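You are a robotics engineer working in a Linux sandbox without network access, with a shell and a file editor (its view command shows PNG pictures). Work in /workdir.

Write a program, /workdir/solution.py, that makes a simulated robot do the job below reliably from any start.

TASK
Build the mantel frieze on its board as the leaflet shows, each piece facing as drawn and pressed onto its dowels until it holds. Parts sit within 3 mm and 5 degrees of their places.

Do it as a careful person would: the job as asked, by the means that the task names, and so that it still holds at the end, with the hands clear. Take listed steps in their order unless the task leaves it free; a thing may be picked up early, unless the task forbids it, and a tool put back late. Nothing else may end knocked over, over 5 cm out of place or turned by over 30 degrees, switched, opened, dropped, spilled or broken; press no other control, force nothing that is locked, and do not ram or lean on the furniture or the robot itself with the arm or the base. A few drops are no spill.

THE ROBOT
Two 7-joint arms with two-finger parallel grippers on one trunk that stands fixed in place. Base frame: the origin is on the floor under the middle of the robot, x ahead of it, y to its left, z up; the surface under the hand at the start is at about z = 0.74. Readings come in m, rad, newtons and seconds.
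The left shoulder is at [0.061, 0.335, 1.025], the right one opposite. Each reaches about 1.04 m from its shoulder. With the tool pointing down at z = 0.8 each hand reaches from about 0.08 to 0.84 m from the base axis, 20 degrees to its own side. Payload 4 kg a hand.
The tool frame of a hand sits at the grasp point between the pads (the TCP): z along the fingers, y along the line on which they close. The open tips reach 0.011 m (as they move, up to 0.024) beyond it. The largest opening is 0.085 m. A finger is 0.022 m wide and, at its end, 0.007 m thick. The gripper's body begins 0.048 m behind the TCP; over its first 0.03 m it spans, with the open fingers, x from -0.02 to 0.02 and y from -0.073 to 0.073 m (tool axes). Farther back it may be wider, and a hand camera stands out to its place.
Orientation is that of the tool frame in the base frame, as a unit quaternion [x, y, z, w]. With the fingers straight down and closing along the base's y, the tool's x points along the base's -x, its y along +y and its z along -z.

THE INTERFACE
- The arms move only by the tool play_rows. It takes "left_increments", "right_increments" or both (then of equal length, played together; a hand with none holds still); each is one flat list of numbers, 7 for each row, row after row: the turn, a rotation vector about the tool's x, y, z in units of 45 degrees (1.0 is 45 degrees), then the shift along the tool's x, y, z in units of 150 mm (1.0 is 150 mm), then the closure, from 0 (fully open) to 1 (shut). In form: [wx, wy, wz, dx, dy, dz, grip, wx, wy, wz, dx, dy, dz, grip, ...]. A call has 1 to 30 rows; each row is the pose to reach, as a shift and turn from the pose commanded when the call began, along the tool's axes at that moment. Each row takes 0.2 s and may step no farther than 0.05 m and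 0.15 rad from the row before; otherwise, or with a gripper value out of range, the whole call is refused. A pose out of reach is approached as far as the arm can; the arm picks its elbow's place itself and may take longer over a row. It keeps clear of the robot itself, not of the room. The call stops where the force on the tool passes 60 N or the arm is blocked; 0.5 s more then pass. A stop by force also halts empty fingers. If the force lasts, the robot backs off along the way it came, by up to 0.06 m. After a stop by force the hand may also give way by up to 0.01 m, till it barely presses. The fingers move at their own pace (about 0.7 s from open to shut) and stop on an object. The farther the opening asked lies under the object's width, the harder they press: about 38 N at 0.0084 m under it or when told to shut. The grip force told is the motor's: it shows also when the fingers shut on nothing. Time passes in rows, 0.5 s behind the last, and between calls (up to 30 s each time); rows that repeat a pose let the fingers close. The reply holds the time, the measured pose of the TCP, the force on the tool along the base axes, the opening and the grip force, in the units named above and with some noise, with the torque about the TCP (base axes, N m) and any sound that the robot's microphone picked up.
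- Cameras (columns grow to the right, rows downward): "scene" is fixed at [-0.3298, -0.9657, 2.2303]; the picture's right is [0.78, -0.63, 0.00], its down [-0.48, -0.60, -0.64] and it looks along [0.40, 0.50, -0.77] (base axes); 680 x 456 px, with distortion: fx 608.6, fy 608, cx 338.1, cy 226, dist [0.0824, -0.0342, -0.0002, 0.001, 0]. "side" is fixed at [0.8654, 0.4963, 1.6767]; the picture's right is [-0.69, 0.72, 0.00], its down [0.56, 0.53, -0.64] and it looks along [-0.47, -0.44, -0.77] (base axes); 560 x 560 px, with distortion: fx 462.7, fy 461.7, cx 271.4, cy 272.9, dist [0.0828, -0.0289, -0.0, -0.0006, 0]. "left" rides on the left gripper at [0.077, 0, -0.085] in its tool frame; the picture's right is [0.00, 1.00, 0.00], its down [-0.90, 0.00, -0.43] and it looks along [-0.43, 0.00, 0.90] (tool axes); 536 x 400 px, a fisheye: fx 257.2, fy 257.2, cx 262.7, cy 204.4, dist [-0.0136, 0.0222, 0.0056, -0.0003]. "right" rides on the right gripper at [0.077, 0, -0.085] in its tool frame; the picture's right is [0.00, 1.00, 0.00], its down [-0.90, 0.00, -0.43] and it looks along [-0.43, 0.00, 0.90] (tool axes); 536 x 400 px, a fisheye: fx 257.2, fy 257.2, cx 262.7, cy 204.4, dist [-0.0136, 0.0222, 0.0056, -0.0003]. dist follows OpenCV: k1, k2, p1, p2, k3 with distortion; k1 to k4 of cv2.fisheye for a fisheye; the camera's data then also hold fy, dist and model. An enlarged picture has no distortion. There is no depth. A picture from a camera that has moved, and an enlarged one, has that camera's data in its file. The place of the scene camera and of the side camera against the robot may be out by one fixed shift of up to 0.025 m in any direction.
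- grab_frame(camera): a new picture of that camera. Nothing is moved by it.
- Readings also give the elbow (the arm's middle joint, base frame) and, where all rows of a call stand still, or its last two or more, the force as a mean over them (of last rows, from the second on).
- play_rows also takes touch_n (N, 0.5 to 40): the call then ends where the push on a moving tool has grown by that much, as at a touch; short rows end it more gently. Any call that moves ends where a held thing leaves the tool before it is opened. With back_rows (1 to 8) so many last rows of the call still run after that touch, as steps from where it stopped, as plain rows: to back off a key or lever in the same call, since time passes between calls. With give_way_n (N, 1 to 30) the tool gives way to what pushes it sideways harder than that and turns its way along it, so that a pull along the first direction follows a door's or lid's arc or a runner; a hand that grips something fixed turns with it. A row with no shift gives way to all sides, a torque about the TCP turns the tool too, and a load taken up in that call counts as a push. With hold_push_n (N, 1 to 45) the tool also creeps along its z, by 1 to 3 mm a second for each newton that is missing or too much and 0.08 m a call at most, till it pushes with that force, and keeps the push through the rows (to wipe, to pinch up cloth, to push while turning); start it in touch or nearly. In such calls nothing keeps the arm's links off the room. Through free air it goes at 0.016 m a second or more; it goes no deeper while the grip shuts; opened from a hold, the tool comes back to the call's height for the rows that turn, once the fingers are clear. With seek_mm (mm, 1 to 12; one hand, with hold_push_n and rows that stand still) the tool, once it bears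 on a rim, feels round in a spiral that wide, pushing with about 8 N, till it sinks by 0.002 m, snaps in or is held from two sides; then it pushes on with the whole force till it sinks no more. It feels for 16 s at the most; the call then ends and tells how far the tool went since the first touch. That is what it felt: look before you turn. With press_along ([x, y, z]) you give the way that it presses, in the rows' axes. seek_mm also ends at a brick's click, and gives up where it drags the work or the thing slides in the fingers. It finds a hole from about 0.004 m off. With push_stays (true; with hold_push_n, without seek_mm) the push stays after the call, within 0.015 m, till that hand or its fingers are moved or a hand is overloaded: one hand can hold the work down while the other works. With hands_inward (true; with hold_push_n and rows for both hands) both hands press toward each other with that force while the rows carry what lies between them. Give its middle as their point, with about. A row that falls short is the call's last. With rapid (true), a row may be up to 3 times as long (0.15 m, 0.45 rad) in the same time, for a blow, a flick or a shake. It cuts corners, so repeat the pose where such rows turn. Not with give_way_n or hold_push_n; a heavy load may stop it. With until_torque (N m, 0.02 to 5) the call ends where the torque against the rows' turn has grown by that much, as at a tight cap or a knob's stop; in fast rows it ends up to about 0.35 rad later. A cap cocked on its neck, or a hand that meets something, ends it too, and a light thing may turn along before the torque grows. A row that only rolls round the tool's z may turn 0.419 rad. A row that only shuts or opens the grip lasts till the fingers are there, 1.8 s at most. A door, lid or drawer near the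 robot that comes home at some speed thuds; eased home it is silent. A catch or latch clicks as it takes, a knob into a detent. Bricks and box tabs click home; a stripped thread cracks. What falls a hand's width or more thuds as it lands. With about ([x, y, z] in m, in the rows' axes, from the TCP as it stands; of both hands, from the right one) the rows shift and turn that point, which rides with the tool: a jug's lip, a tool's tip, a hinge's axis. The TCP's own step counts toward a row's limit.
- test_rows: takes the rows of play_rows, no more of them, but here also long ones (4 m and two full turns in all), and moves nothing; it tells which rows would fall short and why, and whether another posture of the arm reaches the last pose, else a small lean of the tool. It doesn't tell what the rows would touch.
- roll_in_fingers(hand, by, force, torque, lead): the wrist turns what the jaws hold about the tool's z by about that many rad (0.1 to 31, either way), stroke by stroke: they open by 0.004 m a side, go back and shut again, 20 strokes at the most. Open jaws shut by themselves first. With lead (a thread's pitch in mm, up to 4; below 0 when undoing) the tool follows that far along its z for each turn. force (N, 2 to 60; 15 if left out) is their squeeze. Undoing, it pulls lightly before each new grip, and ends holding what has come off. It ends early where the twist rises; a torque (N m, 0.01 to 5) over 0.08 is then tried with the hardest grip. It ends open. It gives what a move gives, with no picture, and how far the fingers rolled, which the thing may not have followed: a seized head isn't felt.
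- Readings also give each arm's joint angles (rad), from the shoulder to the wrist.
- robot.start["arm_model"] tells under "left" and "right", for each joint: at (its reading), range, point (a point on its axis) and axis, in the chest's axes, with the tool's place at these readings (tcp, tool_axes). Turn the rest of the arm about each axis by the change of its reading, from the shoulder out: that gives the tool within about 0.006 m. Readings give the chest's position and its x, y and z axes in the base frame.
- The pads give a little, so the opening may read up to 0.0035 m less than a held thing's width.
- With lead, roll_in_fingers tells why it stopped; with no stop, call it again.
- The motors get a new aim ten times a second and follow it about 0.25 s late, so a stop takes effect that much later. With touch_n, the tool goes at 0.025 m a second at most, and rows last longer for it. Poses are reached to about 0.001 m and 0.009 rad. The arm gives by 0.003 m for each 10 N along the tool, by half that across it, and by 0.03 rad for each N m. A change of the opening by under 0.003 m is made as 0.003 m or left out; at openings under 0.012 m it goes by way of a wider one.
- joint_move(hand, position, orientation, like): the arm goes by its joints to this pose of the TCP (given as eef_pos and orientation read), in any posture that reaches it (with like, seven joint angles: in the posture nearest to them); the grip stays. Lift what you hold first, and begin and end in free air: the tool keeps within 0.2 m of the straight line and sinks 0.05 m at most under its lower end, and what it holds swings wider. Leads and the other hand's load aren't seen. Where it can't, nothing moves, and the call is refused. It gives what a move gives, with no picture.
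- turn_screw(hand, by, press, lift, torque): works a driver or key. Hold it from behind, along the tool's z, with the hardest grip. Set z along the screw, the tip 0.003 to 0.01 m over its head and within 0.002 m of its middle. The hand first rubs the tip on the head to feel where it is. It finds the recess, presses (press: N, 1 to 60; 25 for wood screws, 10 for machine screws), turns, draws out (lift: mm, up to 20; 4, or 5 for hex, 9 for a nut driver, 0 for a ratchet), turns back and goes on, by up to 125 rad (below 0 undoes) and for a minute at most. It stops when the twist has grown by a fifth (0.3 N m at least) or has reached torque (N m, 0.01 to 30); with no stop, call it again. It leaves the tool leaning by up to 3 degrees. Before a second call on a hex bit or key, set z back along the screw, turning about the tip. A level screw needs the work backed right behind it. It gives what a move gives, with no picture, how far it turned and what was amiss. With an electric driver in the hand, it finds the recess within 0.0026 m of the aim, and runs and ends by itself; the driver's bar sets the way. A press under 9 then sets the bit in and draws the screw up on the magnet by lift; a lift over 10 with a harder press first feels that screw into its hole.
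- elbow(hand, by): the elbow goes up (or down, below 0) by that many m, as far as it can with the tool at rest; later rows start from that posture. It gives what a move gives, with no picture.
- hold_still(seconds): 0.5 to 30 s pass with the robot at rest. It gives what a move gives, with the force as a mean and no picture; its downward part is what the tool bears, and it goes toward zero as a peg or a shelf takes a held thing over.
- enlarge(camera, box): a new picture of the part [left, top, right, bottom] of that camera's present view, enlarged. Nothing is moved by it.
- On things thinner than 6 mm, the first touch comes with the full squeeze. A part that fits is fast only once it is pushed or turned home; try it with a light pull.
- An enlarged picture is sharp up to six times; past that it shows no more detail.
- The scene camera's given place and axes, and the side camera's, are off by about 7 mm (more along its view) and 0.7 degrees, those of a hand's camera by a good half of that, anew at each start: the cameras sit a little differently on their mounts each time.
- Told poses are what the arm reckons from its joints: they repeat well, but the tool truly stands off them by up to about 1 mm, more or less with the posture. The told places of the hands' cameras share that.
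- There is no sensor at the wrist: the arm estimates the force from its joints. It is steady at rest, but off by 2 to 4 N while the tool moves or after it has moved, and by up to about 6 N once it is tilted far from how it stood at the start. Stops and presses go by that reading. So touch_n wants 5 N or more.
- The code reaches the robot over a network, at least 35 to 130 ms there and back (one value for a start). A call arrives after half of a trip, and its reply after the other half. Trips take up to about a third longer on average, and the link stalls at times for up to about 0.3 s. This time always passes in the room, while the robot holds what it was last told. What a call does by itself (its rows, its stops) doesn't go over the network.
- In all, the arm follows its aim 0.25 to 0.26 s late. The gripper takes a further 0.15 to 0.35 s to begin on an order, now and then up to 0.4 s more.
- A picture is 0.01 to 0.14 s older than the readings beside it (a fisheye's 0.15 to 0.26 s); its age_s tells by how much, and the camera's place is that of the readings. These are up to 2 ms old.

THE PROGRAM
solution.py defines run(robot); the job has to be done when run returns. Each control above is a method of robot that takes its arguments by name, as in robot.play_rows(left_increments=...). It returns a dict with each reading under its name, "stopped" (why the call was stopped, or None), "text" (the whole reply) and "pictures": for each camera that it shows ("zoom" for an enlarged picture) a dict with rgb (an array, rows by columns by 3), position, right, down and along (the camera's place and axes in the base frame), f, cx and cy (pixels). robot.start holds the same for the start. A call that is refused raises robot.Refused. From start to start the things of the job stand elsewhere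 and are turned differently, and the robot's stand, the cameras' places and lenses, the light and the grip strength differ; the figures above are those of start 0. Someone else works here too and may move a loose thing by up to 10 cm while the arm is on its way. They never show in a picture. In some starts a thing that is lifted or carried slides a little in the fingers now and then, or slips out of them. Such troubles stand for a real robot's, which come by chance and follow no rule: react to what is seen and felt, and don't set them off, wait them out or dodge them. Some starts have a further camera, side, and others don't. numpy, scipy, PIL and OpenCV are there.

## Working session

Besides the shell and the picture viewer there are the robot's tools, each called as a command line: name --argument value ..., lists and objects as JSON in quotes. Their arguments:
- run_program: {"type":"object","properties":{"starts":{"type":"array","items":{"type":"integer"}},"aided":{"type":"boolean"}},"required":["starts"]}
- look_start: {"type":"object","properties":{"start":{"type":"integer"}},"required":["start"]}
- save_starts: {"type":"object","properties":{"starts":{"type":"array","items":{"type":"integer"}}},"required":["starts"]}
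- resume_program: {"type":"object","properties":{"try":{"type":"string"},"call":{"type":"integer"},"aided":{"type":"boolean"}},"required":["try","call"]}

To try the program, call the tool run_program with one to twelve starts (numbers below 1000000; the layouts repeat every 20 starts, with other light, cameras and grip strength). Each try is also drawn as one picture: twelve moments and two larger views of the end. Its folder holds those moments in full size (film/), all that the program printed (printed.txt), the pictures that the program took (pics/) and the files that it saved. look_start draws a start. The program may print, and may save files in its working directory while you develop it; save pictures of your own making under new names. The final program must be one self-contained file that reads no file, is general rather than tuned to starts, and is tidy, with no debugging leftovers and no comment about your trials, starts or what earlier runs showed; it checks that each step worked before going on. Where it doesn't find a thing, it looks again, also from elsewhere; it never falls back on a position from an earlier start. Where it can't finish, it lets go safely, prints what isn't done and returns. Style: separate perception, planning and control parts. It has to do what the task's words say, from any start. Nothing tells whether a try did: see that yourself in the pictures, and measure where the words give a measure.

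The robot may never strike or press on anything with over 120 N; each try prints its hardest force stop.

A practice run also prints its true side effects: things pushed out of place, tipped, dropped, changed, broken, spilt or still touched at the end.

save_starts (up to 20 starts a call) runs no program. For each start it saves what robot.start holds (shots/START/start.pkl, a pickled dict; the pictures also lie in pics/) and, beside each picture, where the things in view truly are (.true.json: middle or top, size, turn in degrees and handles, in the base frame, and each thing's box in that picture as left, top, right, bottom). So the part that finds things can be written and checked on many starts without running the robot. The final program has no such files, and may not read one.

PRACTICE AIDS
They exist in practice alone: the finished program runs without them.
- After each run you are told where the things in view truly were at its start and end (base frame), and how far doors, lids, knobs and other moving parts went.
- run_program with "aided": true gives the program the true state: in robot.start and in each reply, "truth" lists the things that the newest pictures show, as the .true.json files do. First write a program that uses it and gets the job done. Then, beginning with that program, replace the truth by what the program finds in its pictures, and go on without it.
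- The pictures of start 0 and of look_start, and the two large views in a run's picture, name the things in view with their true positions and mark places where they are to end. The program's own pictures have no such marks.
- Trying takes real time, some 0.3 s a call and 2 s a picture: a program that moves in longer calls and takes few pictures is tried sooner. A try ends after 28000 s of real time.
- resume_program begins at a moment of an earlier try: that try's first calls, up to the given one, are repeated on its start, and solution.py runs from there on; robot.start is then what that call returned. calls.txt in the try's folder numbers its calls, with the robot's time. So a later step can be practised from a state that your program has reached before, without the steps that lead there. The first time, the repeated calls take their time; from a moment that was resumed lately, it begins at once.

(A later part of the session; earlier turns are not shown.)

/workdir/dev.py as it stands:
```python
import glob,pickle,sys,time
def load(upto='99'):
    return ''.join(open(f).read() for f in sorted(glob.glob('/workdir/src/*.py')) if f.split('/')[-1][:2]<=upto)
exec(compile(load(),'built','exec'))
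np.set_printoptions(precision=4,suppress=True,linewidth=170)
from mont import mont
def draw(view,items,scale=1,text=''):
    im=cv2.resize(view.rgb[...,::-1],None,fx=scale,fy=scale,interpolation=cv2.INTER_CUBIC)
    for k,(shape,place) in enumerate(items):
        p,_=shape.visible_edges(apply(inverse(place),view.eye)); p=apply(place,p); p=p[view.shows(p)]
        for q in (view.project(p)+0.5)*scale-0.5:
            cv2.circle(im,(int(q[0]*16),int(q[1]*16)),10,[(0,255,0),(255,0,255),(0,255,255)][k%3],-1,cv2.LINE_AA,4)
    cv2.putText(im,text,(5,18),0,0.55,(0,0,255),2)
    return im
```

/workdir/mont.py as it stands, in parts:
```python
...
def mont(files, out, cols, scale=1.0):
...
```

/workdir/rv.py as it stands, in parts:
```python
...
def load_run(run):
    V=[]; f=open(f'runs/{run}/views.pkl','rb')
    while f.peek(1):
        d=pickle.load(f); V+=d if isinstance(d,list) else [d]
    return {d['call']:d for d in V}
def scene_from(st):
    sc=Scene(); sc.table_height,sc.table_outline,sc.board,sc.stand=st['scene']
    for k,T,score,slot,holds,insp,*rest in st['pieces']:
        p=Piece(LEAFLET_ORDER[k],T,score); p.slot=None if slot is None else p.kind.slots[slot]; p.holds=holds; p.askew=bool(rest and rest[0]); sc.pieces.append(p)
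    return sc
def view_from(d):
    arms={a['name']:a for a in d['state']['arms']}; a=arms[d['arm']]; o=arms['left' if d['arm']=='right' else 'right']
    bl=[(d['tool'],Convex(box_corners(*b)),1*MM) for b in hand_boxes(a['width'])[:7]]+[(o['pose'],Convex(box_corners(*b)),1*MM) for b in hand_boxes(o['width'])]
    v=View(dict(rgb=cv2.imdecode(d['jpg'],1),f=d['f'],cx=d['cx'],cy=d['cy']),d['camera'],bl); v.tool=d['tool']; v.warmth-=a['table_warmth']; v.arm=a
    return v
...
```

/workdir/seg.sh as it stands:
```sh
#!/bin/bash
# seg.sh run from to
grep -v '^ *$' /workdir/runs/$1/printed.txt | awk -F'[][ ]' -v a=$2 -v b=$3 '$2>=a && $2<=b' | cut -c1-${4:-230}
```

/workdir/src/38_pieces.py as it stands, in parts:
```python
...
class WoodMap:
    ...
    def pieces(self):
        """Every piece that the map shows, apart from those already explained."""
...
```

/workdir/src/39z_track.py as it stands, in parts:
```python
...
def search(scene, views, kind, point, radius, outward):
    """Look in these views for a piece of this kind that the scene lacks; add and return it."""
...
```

```bash
cd /workdir; ./seg.sh 023_start9 480 660 200 | grep -v -E "checkpoint|track"; echo; ./seg.sh 023_start9 760 790 200
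```

```text
[481 992s 432]   picked w30.0 [ 0.   0.3 -3.1]
[484 997s 435]   held 0.83 slide -0.0 0.1 0.1 -0.4 0.1 -0.1 | at -105.2 452.0 16.5 -0.3 -0.5 -59.8 | 
[486 1001s 437]   release 
[492 1015s 442] refresh [0, 0, 0, 0, 1, 3, 1] roun0(0.379,0.066,0) 0.54
[496 1027s 446] profile roun0(0.379,0.066,0) 0.54
[496 1027s 446] MOVE rounded moulding left w16 tilt 0/0 to [0.595 0.05  0.758] slot q [-1.031  0.679 -0.454]
[503 1039s 450]    ! stopped in row 3 (left hand): the held thing left the tool; the commanded pose is now the measured one None
[503 1039s 450] SETBACK the rounded moulding slipped out of the fingers
[510 1050s 470]   window [0.3774 0.2807 0.7648] 0.59 0.357 391.6 66.4 759.1 0.2 -134.0 -0.2
[510 1050s 470] SEARCH [506, 508, 510] 4 (0.377, 0.281, 0.74) (-0.01, 1.0, -0.0) -> roun2(0.382,0.066,-0) 0.36 ASKEW z0.750 up[ 0.72  0.   -0.69]
[515 1079s 479] SETBACK there is no way to bring the rounded moulding to its place
[524 1101s 502]   window [0.3819 0.2814 0.7648] 0.69 0.474 377.8 65.7 765.1 179.9 0.2 -0.8
[524 1101s 502] SEARCH [519, 521, 524] 4 (0.382, 0.281, 0.74) (-0.0, 1.0, 0.0) -> roun1(0.378,0.066,-171) 0.47 ASKEW z0.752 up[-0.01  0.   -1.  ]
[529 1130s 510] SETBACK there is no way to bring the rounded moulding to its place
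[538 1153s 533]   window [0.3772 0.2808 0.7648] 0.69 0.418 377.9 65.8 765.9 180.0 0.2 0.3
[538 1153s 533] SEARCH [533, 535, 538] 4 (0.377, 0.281, 0.74) (-0.0, 1.0, 0.0) -> roun2(0.378,0.066,163) 0.42 ASKEW z0.753 up[ 0.  0. -1.]
[543 1181s 541] SETBACK there is no way to bring the rounded moulding to its place
[552 1204s 565]   window [0.3775 0.2808 0.7648] 0.76 0.413 377.9 66.0 739.0 0.3 0.0 0.1
[552 1204s 565] SEARCH [547, 549, 552] 4 (0.377, 0.281, 0.74) (-0.0, 1.0, -0.0) -> roun0(0.378,0.066,0) 0.41
[557 1232s 574] refresh [0, 0, 0, 0, 1, 3, 1] roun0(0.379,0.065,0) 0.51
[561 1245s 578] profile roun0(0.379,0.065,0) 0.51
[561 1245s 578] MOVE rounded moulding left w16 tilt 0/0 to [0.595 0.05  0.758] slot q [-0.365  0.649  0.466]
[568 1258s 583]    ! stopped in row 3 (left hand): the held thing left the tool; the commanded pose is now the measured one None
[568 1258s 583] SETBACK the rounded moulding slipped out of the fingers
[575 1269s 602]   window [0.3792 0.2801 0.7648] 0.74 0.378 378.1 67.3 739.1 0.2 -0.1 -0.0
[575 1269s 602] SEARCH [571, 573, 575] 4 (0.379, 0.28, 0.74) (0.0, 1.0, -0.0) -> roun0(0.378,0.067,-0) 0.38
[580 1297s 611] refresh [0, 0, 0, 0, 1, 3, 1] roun0(0.378,0.067,-0) 0.51
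[584 1310s 615] profile roun0(0.378,0.067,-0) 0.51
[584 1310s 616] MOVE rounded moulding left w16 tilt 0/0 to [0.595 0.05  0.758] slot q [-0.253  0.686  0.627]
[591 1322s 620]   picked w16.0 [ 0.2  0.1 -1.8]
[595 1331s 625]   held 0.92 slide 0.8 0.2 -0.2 0.2 -0.1 0.1 | at 2.3 -0.1 31.0 -0.1 0.3 -0.2 |  B 0.7 -0.1 0.1 0.0 -0.0 0.1 B 1.0 0.0 0.2 -0.0 -0.0 0.1
[599 1335s 628]   held 0.85 slide -0.2 -0.0 -0.1 0.0 -0.1 -0.0 | at 2.2 -0.0 10.8 -0.2 0.0 0.3 |  B 0.5 -0.3 0.1 -0.0 0.0 0.1 B 1.2 -0.1 0.4 -0.0 0.0 0.1
[602 1337s 631]   held 0.85 slide 0.3 0.1 0.1 -0.0 0.0 -0.0 | at 0.4 0.6 10.6 0.4 -0.0 -0.2 |  B 0.7 -0.2 0.0 -0.0 0.0 0.1 B 0.8 -0.1 0.1 0.0 -0.0 0.0
[605 1339s 633]   held 0.84 slide 0.0 -0.0 -0.0 -0.1 -0.1 -0.0 | at -0.4 -0.2 10.6 -0.1 -0.0 -0.0 |  B 0.4 -0.3 0.2 -0.0 0.0 0.1 B 0.8 -0.1 0.1 0.0 -0.0 0.0
[608 1341s 636]   held 0.84 slide 0.0 -0.0 0.0 0.0 0.0 -0.1 | at -0.4 -0.2 10.6 -0.1 -0.0 -0.0 |  B 0.4 -0.3 0.1 -0.0 0.0 0.1 B 0.8 -0.1 0.1 0.0 -0.0 0.0
[610 1344s 637]   slide   792.0:-2,2,5
[612 1344s 639]   held 0.87 slide -0.2 -0.0 -0.1 -0.3 -0.1 -0.1 | at 0.3 0.1 1.1 0.1 -0.1 0.0 |  B 0.7 -0.3 0.0 -0.0 0.0 0.1 B 0.9 -0.2 0.2 0.0 -0.0 0.0
[612 1344s 639]   release 
[623 1363s 646]    ! None snap
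[624 1365s 646]   push True left tilt 0 z0 808.6  809.1:-3,2,8 809.0:-5,3,15 808.8:-6,4,22 807.7:-5,3,28
[628 1376s 651] refresh [0, 0, 0, 0, 0, 3, 1] tall1(0.351,-0.230,-19) 0.12
[628 1376s 653] MOVE tall block right w48 tilt 50/40 to [ 0.377 -0.098  0.74 ] stage q [0.754 0.305 0.113]
[636 1397s 659]   picked w48.0 [-2.5  1.7 -3.6]
[640 1408s 665]   held 0.98 slide -1.7 -0.0 0.9 0.2 1.6 -0.1 | at -235.4 33.4 16.6 -0.8 -1.7 -59.9 | 
[642 1411s 666]   release 
[649 1427s 672] refresh [0, 0, 0, 0, 0, 3, 1] tall0(0.377,-0.099,-60) 0.12
[649 1427s 673] MOVE tall block left w48 tilt 0/0 to [0.611 0.23  0.758] slot q [1.401 0.63  0.44 ]
[655 1440s 677]   picked w48.0 [-0.2  0.4  0.1]
[658 1446s 682]   held 0.96 slide 0.1 0.1 0.2 -0.2 -0.2 -0.0 | at 2.9 -0.2 40.5 0.4 -0.1 -0.2 |  B -0.0 -0.5 0.0 0.1 0.0 0.1

[761 1655s 779] == checkpoint tall block
[763 1658s 781] refresh [0, 0, 0, 1, 0, 1, 1] tall0(0.737,-0.232,-60) 0.11
[763 1658s 781] MOVE tall block right w48 tilt 0/0 to [ 0.611 -0.131  0.758] slot q [0.318 0.981 0.091]
[765 1662s 783] track True 0.77 0.1 0.3 0.1 -0.0 -0.0 0.0
[769 1668s 785]   picked w48.0 [-0.9  0.6 -1.4]
[773 1678s 790]   held 0.40 slide -0.3 -0.2 4.8 -0.4 0.2 0.5 | at 2.7 -0.2 42.1 0.1 0.2 -0.2 |  B 0.8 0.0 0.1 -0.0 0.1 0.0
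[773 1678s 790] SETBACK the tall block does not lie in the fingers as it should
[776 1684s 792]    ! stopped in row 5 (right hand): touch None
[776 1684s 792]   release 
[790 1720s 804] refresh [0, 0, 0, 1, 0, 2, 1] tall1(0.564,-0.263,-179) 0.14, tall1(0.636,-0.264,-0) 0.13
[790 1720s 804] SEARCH [783, 788, 790] 5 (0.557, -0.263, 0.74) (0.0, 1.0, 0.0) -> None
[790 1720s 804] == checkpoint tall block
```

```bash
cd /workdir; ./seg.sh 023_start6 745 802 220 | grep -v -E "checkpoint|track"; echo;  ./seg.sh 023_start6 505 560 220 | grep -v -E "checkpoint|track"; grep -h STUCK runs/023*/printed.txt
```

```text
[751 1401s 648]    ! None snap
[752 1403s 649]   push True left tilt 16 z0 819.0  819.4:0,-1,6 819.3:-0,-1,11 818.9:-0,0,15 818.7:-2,1,20 817.9:-4,1,25
[757 1418s 654] refresh [0, 0, 0, 0, 0, 0, 1] corn0(0.564,-0.023,2) 1.61
[759 1423s 656] profile corn0(0.564,-0.023,2) 1.61
[759 1423s 656] MOVE cornice right w30 tilt 45/45 to [ 0.783 -0.001  0.759] slot q [-0.25   0.766  0.211]
[766 1436s 661]   picked w30.0 [-0.3 -4.4 -2.5]
[771 1446s 669]   held 0.70 slide 0.6 -0.2 -1.0 -0.3 0.0 -0.2 | at 2.7 -0.0 49.1 -0.1 -0.3 -0.1 |  B -0.3 -0.9 -0.3 -0.1 -0.0 -0.1 B 0.1 -0.5 0.4 0.1 0.1 -0.0
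[775 1452s 673]   held 0.75 slide -0.3 0.0 0.0 0.1 -0.1 0.1 | at 2.9 0.9 10.4 -0.2 0.0 0.1 |  B -0.2 -0.8 -0.2 -0.1 0.0 -0.1 B -0.2 -0.7 0.3 0.1 0.0 -0.1
[778 1454s 675]   held 0.77 slide 0.7 -0.1 -0.3 -0.7 -0.1 -0.7 | at 1.3 -0.0 11.2 0.4 -0.8 0.1 |  B -0.4 -1.1 -0.3 -0.1 0.0 -0.1 B -0.2 -0.6 0.3 0.1 0.0 -0.1
[781 1456s 679]   held 0.76 slide -0.3 0.0 0.2 0.3 -0.0 0.3 | at -0.2 0.4 10.6 -0.0 0.4 0.0 |  B -0.2 -0.8 -0.4 -0.1 0.0 -0.1 B -0.2 -0.5 0.3 0.1 0.0 -0.1
[783 1459s 681]   slide   810.8:-0,-4,0
[785 1459s 683]   held 0.74 slide -0.6 -0.0 0.0 0.1 -0.5 0.3 | at 0.0 -0.5 1.5 -0.2 0.3 0.1 |  B -0.2 -0.9 -0.2 -0.1 0.0 -0.1 B -0.1 -0.5 0.2 0.0 0.0 -0.1
[785 1459s 683]   release 
[799 1484s 693]    ! None snap
[800 1486s 694]   push True right tilt 24 z0 837.2  837.1:0,-4,3 837.0:-2,-5,8 837.0:-4,-5,13 836.9:-5,-6,17 835.9:-4,-6,21
[802 1493s 696] 392 MB END 18 hold; [(534, 'redo 0')] slides [] stuck [230, 261, 529, 594, 639]

[505 970s 420] profile roun0(0.503,0.021,-1) 0.51
[505 970s 420] MOVE rounded moulding right w16 tilt 23/22 to [0.745 0.    0.758] slot q [-0.981  0.977 -1.002]
[512 984s 425]   picked w16.0 [-1.1 -2.  -0.2]
[517 993s 432]   held 0.87 slide -0.3 -0.0 -1.3 0.4 -0.1 -0.2 | at 1.6 -0.3 31.6 -0.2 0.4 0.4 |  B 0.4 0.1 -0.0 -0.0 -0.0 0.0 B -0.0 0.2 0.2 0.0 -0.1 0.0
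[521 997s 435]   held 0.80 slide 1.7 -0.4 0.0 -1.5 0.6 -0.4 | at 3.0 2.0 10.7 0.8 -1.4 -0.2 |  B 0.6 -0.0 0.1 0.0 -0.1 -0.0 B 0.1 0.3 0.1 -0.0 -0.0 0.1
[524 999s 438]   held 0.76 slide 0.4 0.0 1.0 -0.1 0.5 0.1 | at 0.7 0.9 10.3 0.4 -0.5 -0.0 |  B 0.6 -0.2 -0.0 0.0 -0.1 -0.0 B -0.0 0.3 0.1 -0.0 -0.0 0.1
[527 1001s 441]   held 0.72 slide -0.0 -0.1 -0.1 -0.2 -0.2 0.1 | at 0.1 0.3 11.3 0.2 0.4 -0.2 |  B 0.5 0.3 -0.2 -0.0 -0.0 -0.0 B -0.1 0.3 -0.0 -0.0 -0.0 0.1
[529 1006s 443]   slide STUCK  798.9:-1,0,8 793.8:1,2,4
[531 1006s 445]   held 0.82 slide 0.4 0.0 -0.8 0.2 -0.2 0.2 | at -0.1 2.2 1.2 -0.2 0.1 0.0 |  B 0.1 -0.5 0.2 -0.0 -0.1 -0.0 B -0.2 -0.3 0.1 0.0 -0.0 0.0
[534 1008s 448]   held 0.90 slide -2.6 -0.1 -0.7 -0.1 0.1 -0.0 | at -0.1 -0.4 1.7 -0.2 0.1 0.0 |  B 0.1 -0.6 -0.0 -0.0 -0.1 -0.0 B -0.4 -0.5 0.1 0.0 -0.0 0.0
[534 1008s 448]   board rise 0.0
[537 1010s 451]   held 0.78 slide 0.7 -0.1 0.5 -0.4 -2.7 -0.1 | at -0.5 -0.5 10.7 -3.1 -0.2 -0.1 |  B 0.1 -0.5 -0.1 -0.0 -0.0 0.0 B -0.6 -0.5 0.1 -0.0 -0.0 0.1
[540 1012s 453]   held 0.68 slide 1.5 -0.2 -0.4 -1.2 -0.8 -0.6 | at 0.4 -1.1 14.2 -0.5 -1.3 0.0 |  B -0.1 -0.8 0.4 0.0 -0.1 0.1 B -0.5 -0.4 0.1 -0.0 -0.1 0.1
[543 1014s 456]   held 0.76 slide 0.1 0.1 0.0 0.3 -0.2 -0.2 | at 0.9 0.8 11.1 -0.4 -0.1 -0.2 |  B 0.1 -0.8 -0.2 0.0 -0.1 -0.0 B -0.4 -0.5 0.1 -0.0 -0.0 0.1
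[545 1017s 457]   slide   793.8:-1,-1,5
[547 1017s 459]   held 0.92 slide -0.9 -0.1 0.2 0.4 -0.5 0.4 | at -0.0 -0.7 1.3 -0.3 0.1 0.1 |  B -0.1 -0.8 0.1 -0.0 -0.1 -0.1 B -0.4 -0.5 0.2 0.0 -0.0 0.1
[547 1017s 459]   release 
[560 1040s 468]    ! None snap
[724 1354s 626]   slide STUCK  787.8:-3,2,10 782.0:2,-2,1
[230 486s 210]   slide STUCK  787.6:-3,1,9 781.9:-0,-0,4
[261 536s 234]   slide STUCK  790.4:-3,2,11 785.6:-0,-0,3
[529 1006s 443]   slide STUCK  798.9:-1,0,8 793.8:1,2,4
[594 1109s 507]   slide STUCK  789.4:-5,-3,10 784.3:-0,-1,4
[639 1191s 550]   slide STUCK  789.9:-2,-2,10 784.5:1,-1,4
[238 542s 238]   slide STUCK  787.6:-4,1,12 785.3:-2,1,8
[387 818s 352]   slide STUCK  788.5:-3,-2,10 782.9:-1,2,2
[418 872s 380]   slide STUCK  787.8:-3,-1,10 787.7:-3,-2,10 782.7:0,2,4
[446 919s 403]   slide STUCK  787.4:-1,-0,-0 782.1:-2,-1,6
[665 1456s 688]   slide STUCK  791.3:-6,1,13 786.6:0,-1,5
[827 1802s 838]   slide STUCK  791.9:-4,-2,13 786.7:3,1,2
```

```bash
cd /workdir; python3 - <<'E'
from rv import *
ims=[]
for run,cs in (('023_start6',[530,531,784,785]),('023_start9',[773,508])):
    R=load_run(run)
    for c in cs:
        d=R[c]; v=view_from(d); sc=scene_from(d['state']); 
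        ld=[sc.pieces[x] for x in d['load'] if x is not None]
        ims.append(draw(v,[(p.kind.shape,p.pose) for p in ld],text=str(c)))
mont(ims,'v/a.png',3,0.9)
E
```

```text
(no output)
```

View /workdir/v/a.png

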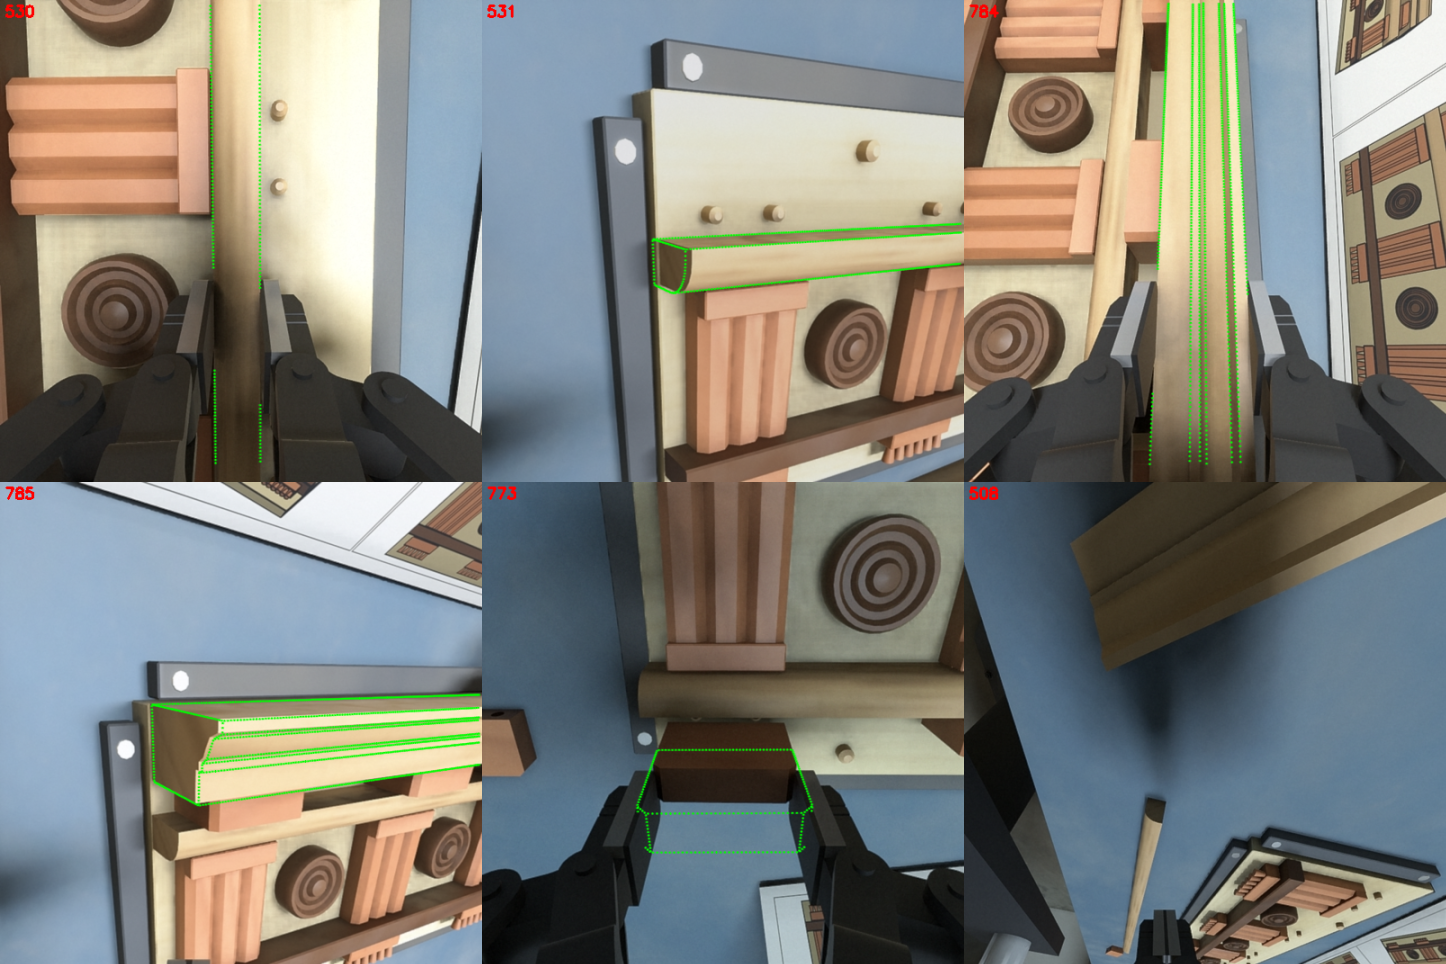

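```bash
cd /workdir; python3 - <<'E'
import re,glob
for f in sorted(glob.glob('runs/0*/printed.txt')):
    if int(f.split('/')[1][:3])<16 or '021_start13' in f: continue
    k=''
    for l in open(f):
        m=re.search(r'MOVE (\w+).* (w\d+ tilt \S+)',l)
        if m: k=m.group(1)+' '+m.group(2); n=0
        m=re.search(r'\[(\d+).*held (\S+) slide ([^|]*)\|',l)
        if m:
            v=[float(x) for x in m.group(3).split()]; n+=1
            if max(map(abs,v[:3]))>2.8 or max(map(abs,v[3:]))>3.5: print(f.split('/')[1],m.group(1),k,n,m.group(2),m.group(3))
E
```

```text
016_start0 502 tall w48 tilt 0/0 6 0.97 2.9 -0.0 -0.2 -0.1 -0.8 0.1 
016_start0 505 tall w48 tilt 0/0 7 0.96 4.8 -0.1 0.6 -0.1 -9.0 0.1 
016_start0 507 tall w48 tilt 0/0 8 0.96 3.5 -0.1 0.2 -0.0 -3.8 0.0 
018_start0 188 rosette w42 tilt 10/10 7 0.68 -0.7 -0.3 -0.3 -0.8 3.7 0.3 
018_start3 183 rosette w42 tilt 0/0 3 0.43 -1.0 0.1 -1.1 0.1 6.1 0.0 
018_start3 241 rosette w42 tilt 10/10 3 0.64 -1.9 -0.3 -1.1 -0.9 6.7 -0.2 
018_start6 229 rosette w42 tilt 0/0 3 0.60 -0.8 -0.2 -0.5 -0.4 4.1 -0.1 
020_start1 95 grooved w48 tilt 0/0 1 0.70 -0.7 0.1 5.7 -0.1 2.9 -0.0 
020_start1 249 rosette w42 tilt 0/0 4 0.52 -4.5 0.3 -0.3 0.8 15.9 -0.2 
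020_start1 279 rosette w42 tilt 0/0 3 0.42 -2.0 0.3 0.5 0.8 6.5 0.0 
021_start11 97 grooved w48 tilt 0/0 1 0.67 -0.0 0.1 6.5 -0.0 0.9 0.1 
021_start11 129 grooved w48 tilt 0/0 1 0.69 -1.0 0.1 3.1 -0.0 2.3 -0.0 
021_start11 159 grooved w70 tilt 20/20 1 0.74 -2.3 0.1 7.0 0.2 -1.3 0.2 
021_start12 415 toothed w23 tilt 50/40 1 0.71 -8.4 0.2 0.0 0.4 3.5 -0.8 
021_start7 542 tall w48 tilt 50/40 1 0.98 -2.9 -0.4 1.8 -0.0 5.7 0.1 
023_start13 520 tall w48 tilt 50/40 1 0.98 -0.0 0.2 1.3 -0.1 4.0 -0.0 
023_start13 579 tall w48 tilt 50/40 1 0.96 -2.3 -0.2 1.1 0.1 6.9 0.0 
023_start13 641 tall w48 tilt 50/40 1 0.98 -1.9 -0.2 1.8 -0.1 4.1 0.1 
023_start13 701 tall w48 tilt 50/40 1 0.98 -2.0 -0.3 1.6 0.0 3.9 0.2 
023_start9 239 rosette w42 tilt 0/0 3 0.47 -2.4 0.3 0.6 0.4 7.0 -0.0 
023_start9 773 tall w48 tilt 0/0 1 0.40 -0.3 -0.2 4.8 -0.4 0.2 0.5 
023_start9 882 tall w48 tilt 0/0 1 0.94 0.0 0.3 3.2 0.6 0.0 0.0 
```

```bash
cd /workdir; ls; wc -l src/*; cat build.sh mk.sh; df -h . | tail -1; du -sh runs
```

```text
__pycache__
ba.py
ba2.py
build.sh
data
dev.py
dims.py
dims2.py
e1.py
e2.py
e3.py
e4.py
e5.py
e6.py
e7.py
e8.py
hooks.py
hv.py
mk.sh
mont.py
pics
pr.sh
runs
rv.py
seg.sh
shots
sol_021.py
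solution.py
src
src_bak1
st.py
start0
sub.py
sv.py
t1.py
t10.py
t11.py
t12.py
t13.py
t14.py
t2.py
t3.py
t4.py
t5.py
t6.py
t7.py
t8.py
t9.py
top.py
v
xl2.py
xl3.py
xlib.py
    10 src/00_head.py
   196 src/10_geometry.py
   205 src/20_parts.py
    88 src/25_scene.py
   137 src/30_fit.py
    76 src/32_board.py
    26 src/34_calibrate.py
   107 src/36_survey.py
   150 src/38_pieces.py
   136 src/39_fallen.py
   106 src/39z_track.py
   105 src/40_reach.py
   330 src/45_plan.py
   125 src/60_control.py
   525 src/70_job.py
  2322 total
#!/bin/bash
# build.sh [extra files]: concatenates the sources
cd /workdir; cat src/*.py "$@" > solution.py; python3 -m py_compile solution.py
#!/bin/bash
# mk.sh [run call] : development build; OPT="DROPS=0.5;STOP=4" sets options
cd /workdir
if [ -n "$1" ]; then echo "RESUME=('$1',$2)" > /tmp/resume.py; else echo > /tmp/resume.py; fi
echo "$OPT" >> /tmp/resume.py
./build.sh hooks.py /tmp/resume.py
/dev/vda        252G  3.5G   78G   5% /
2.0G	runs
```

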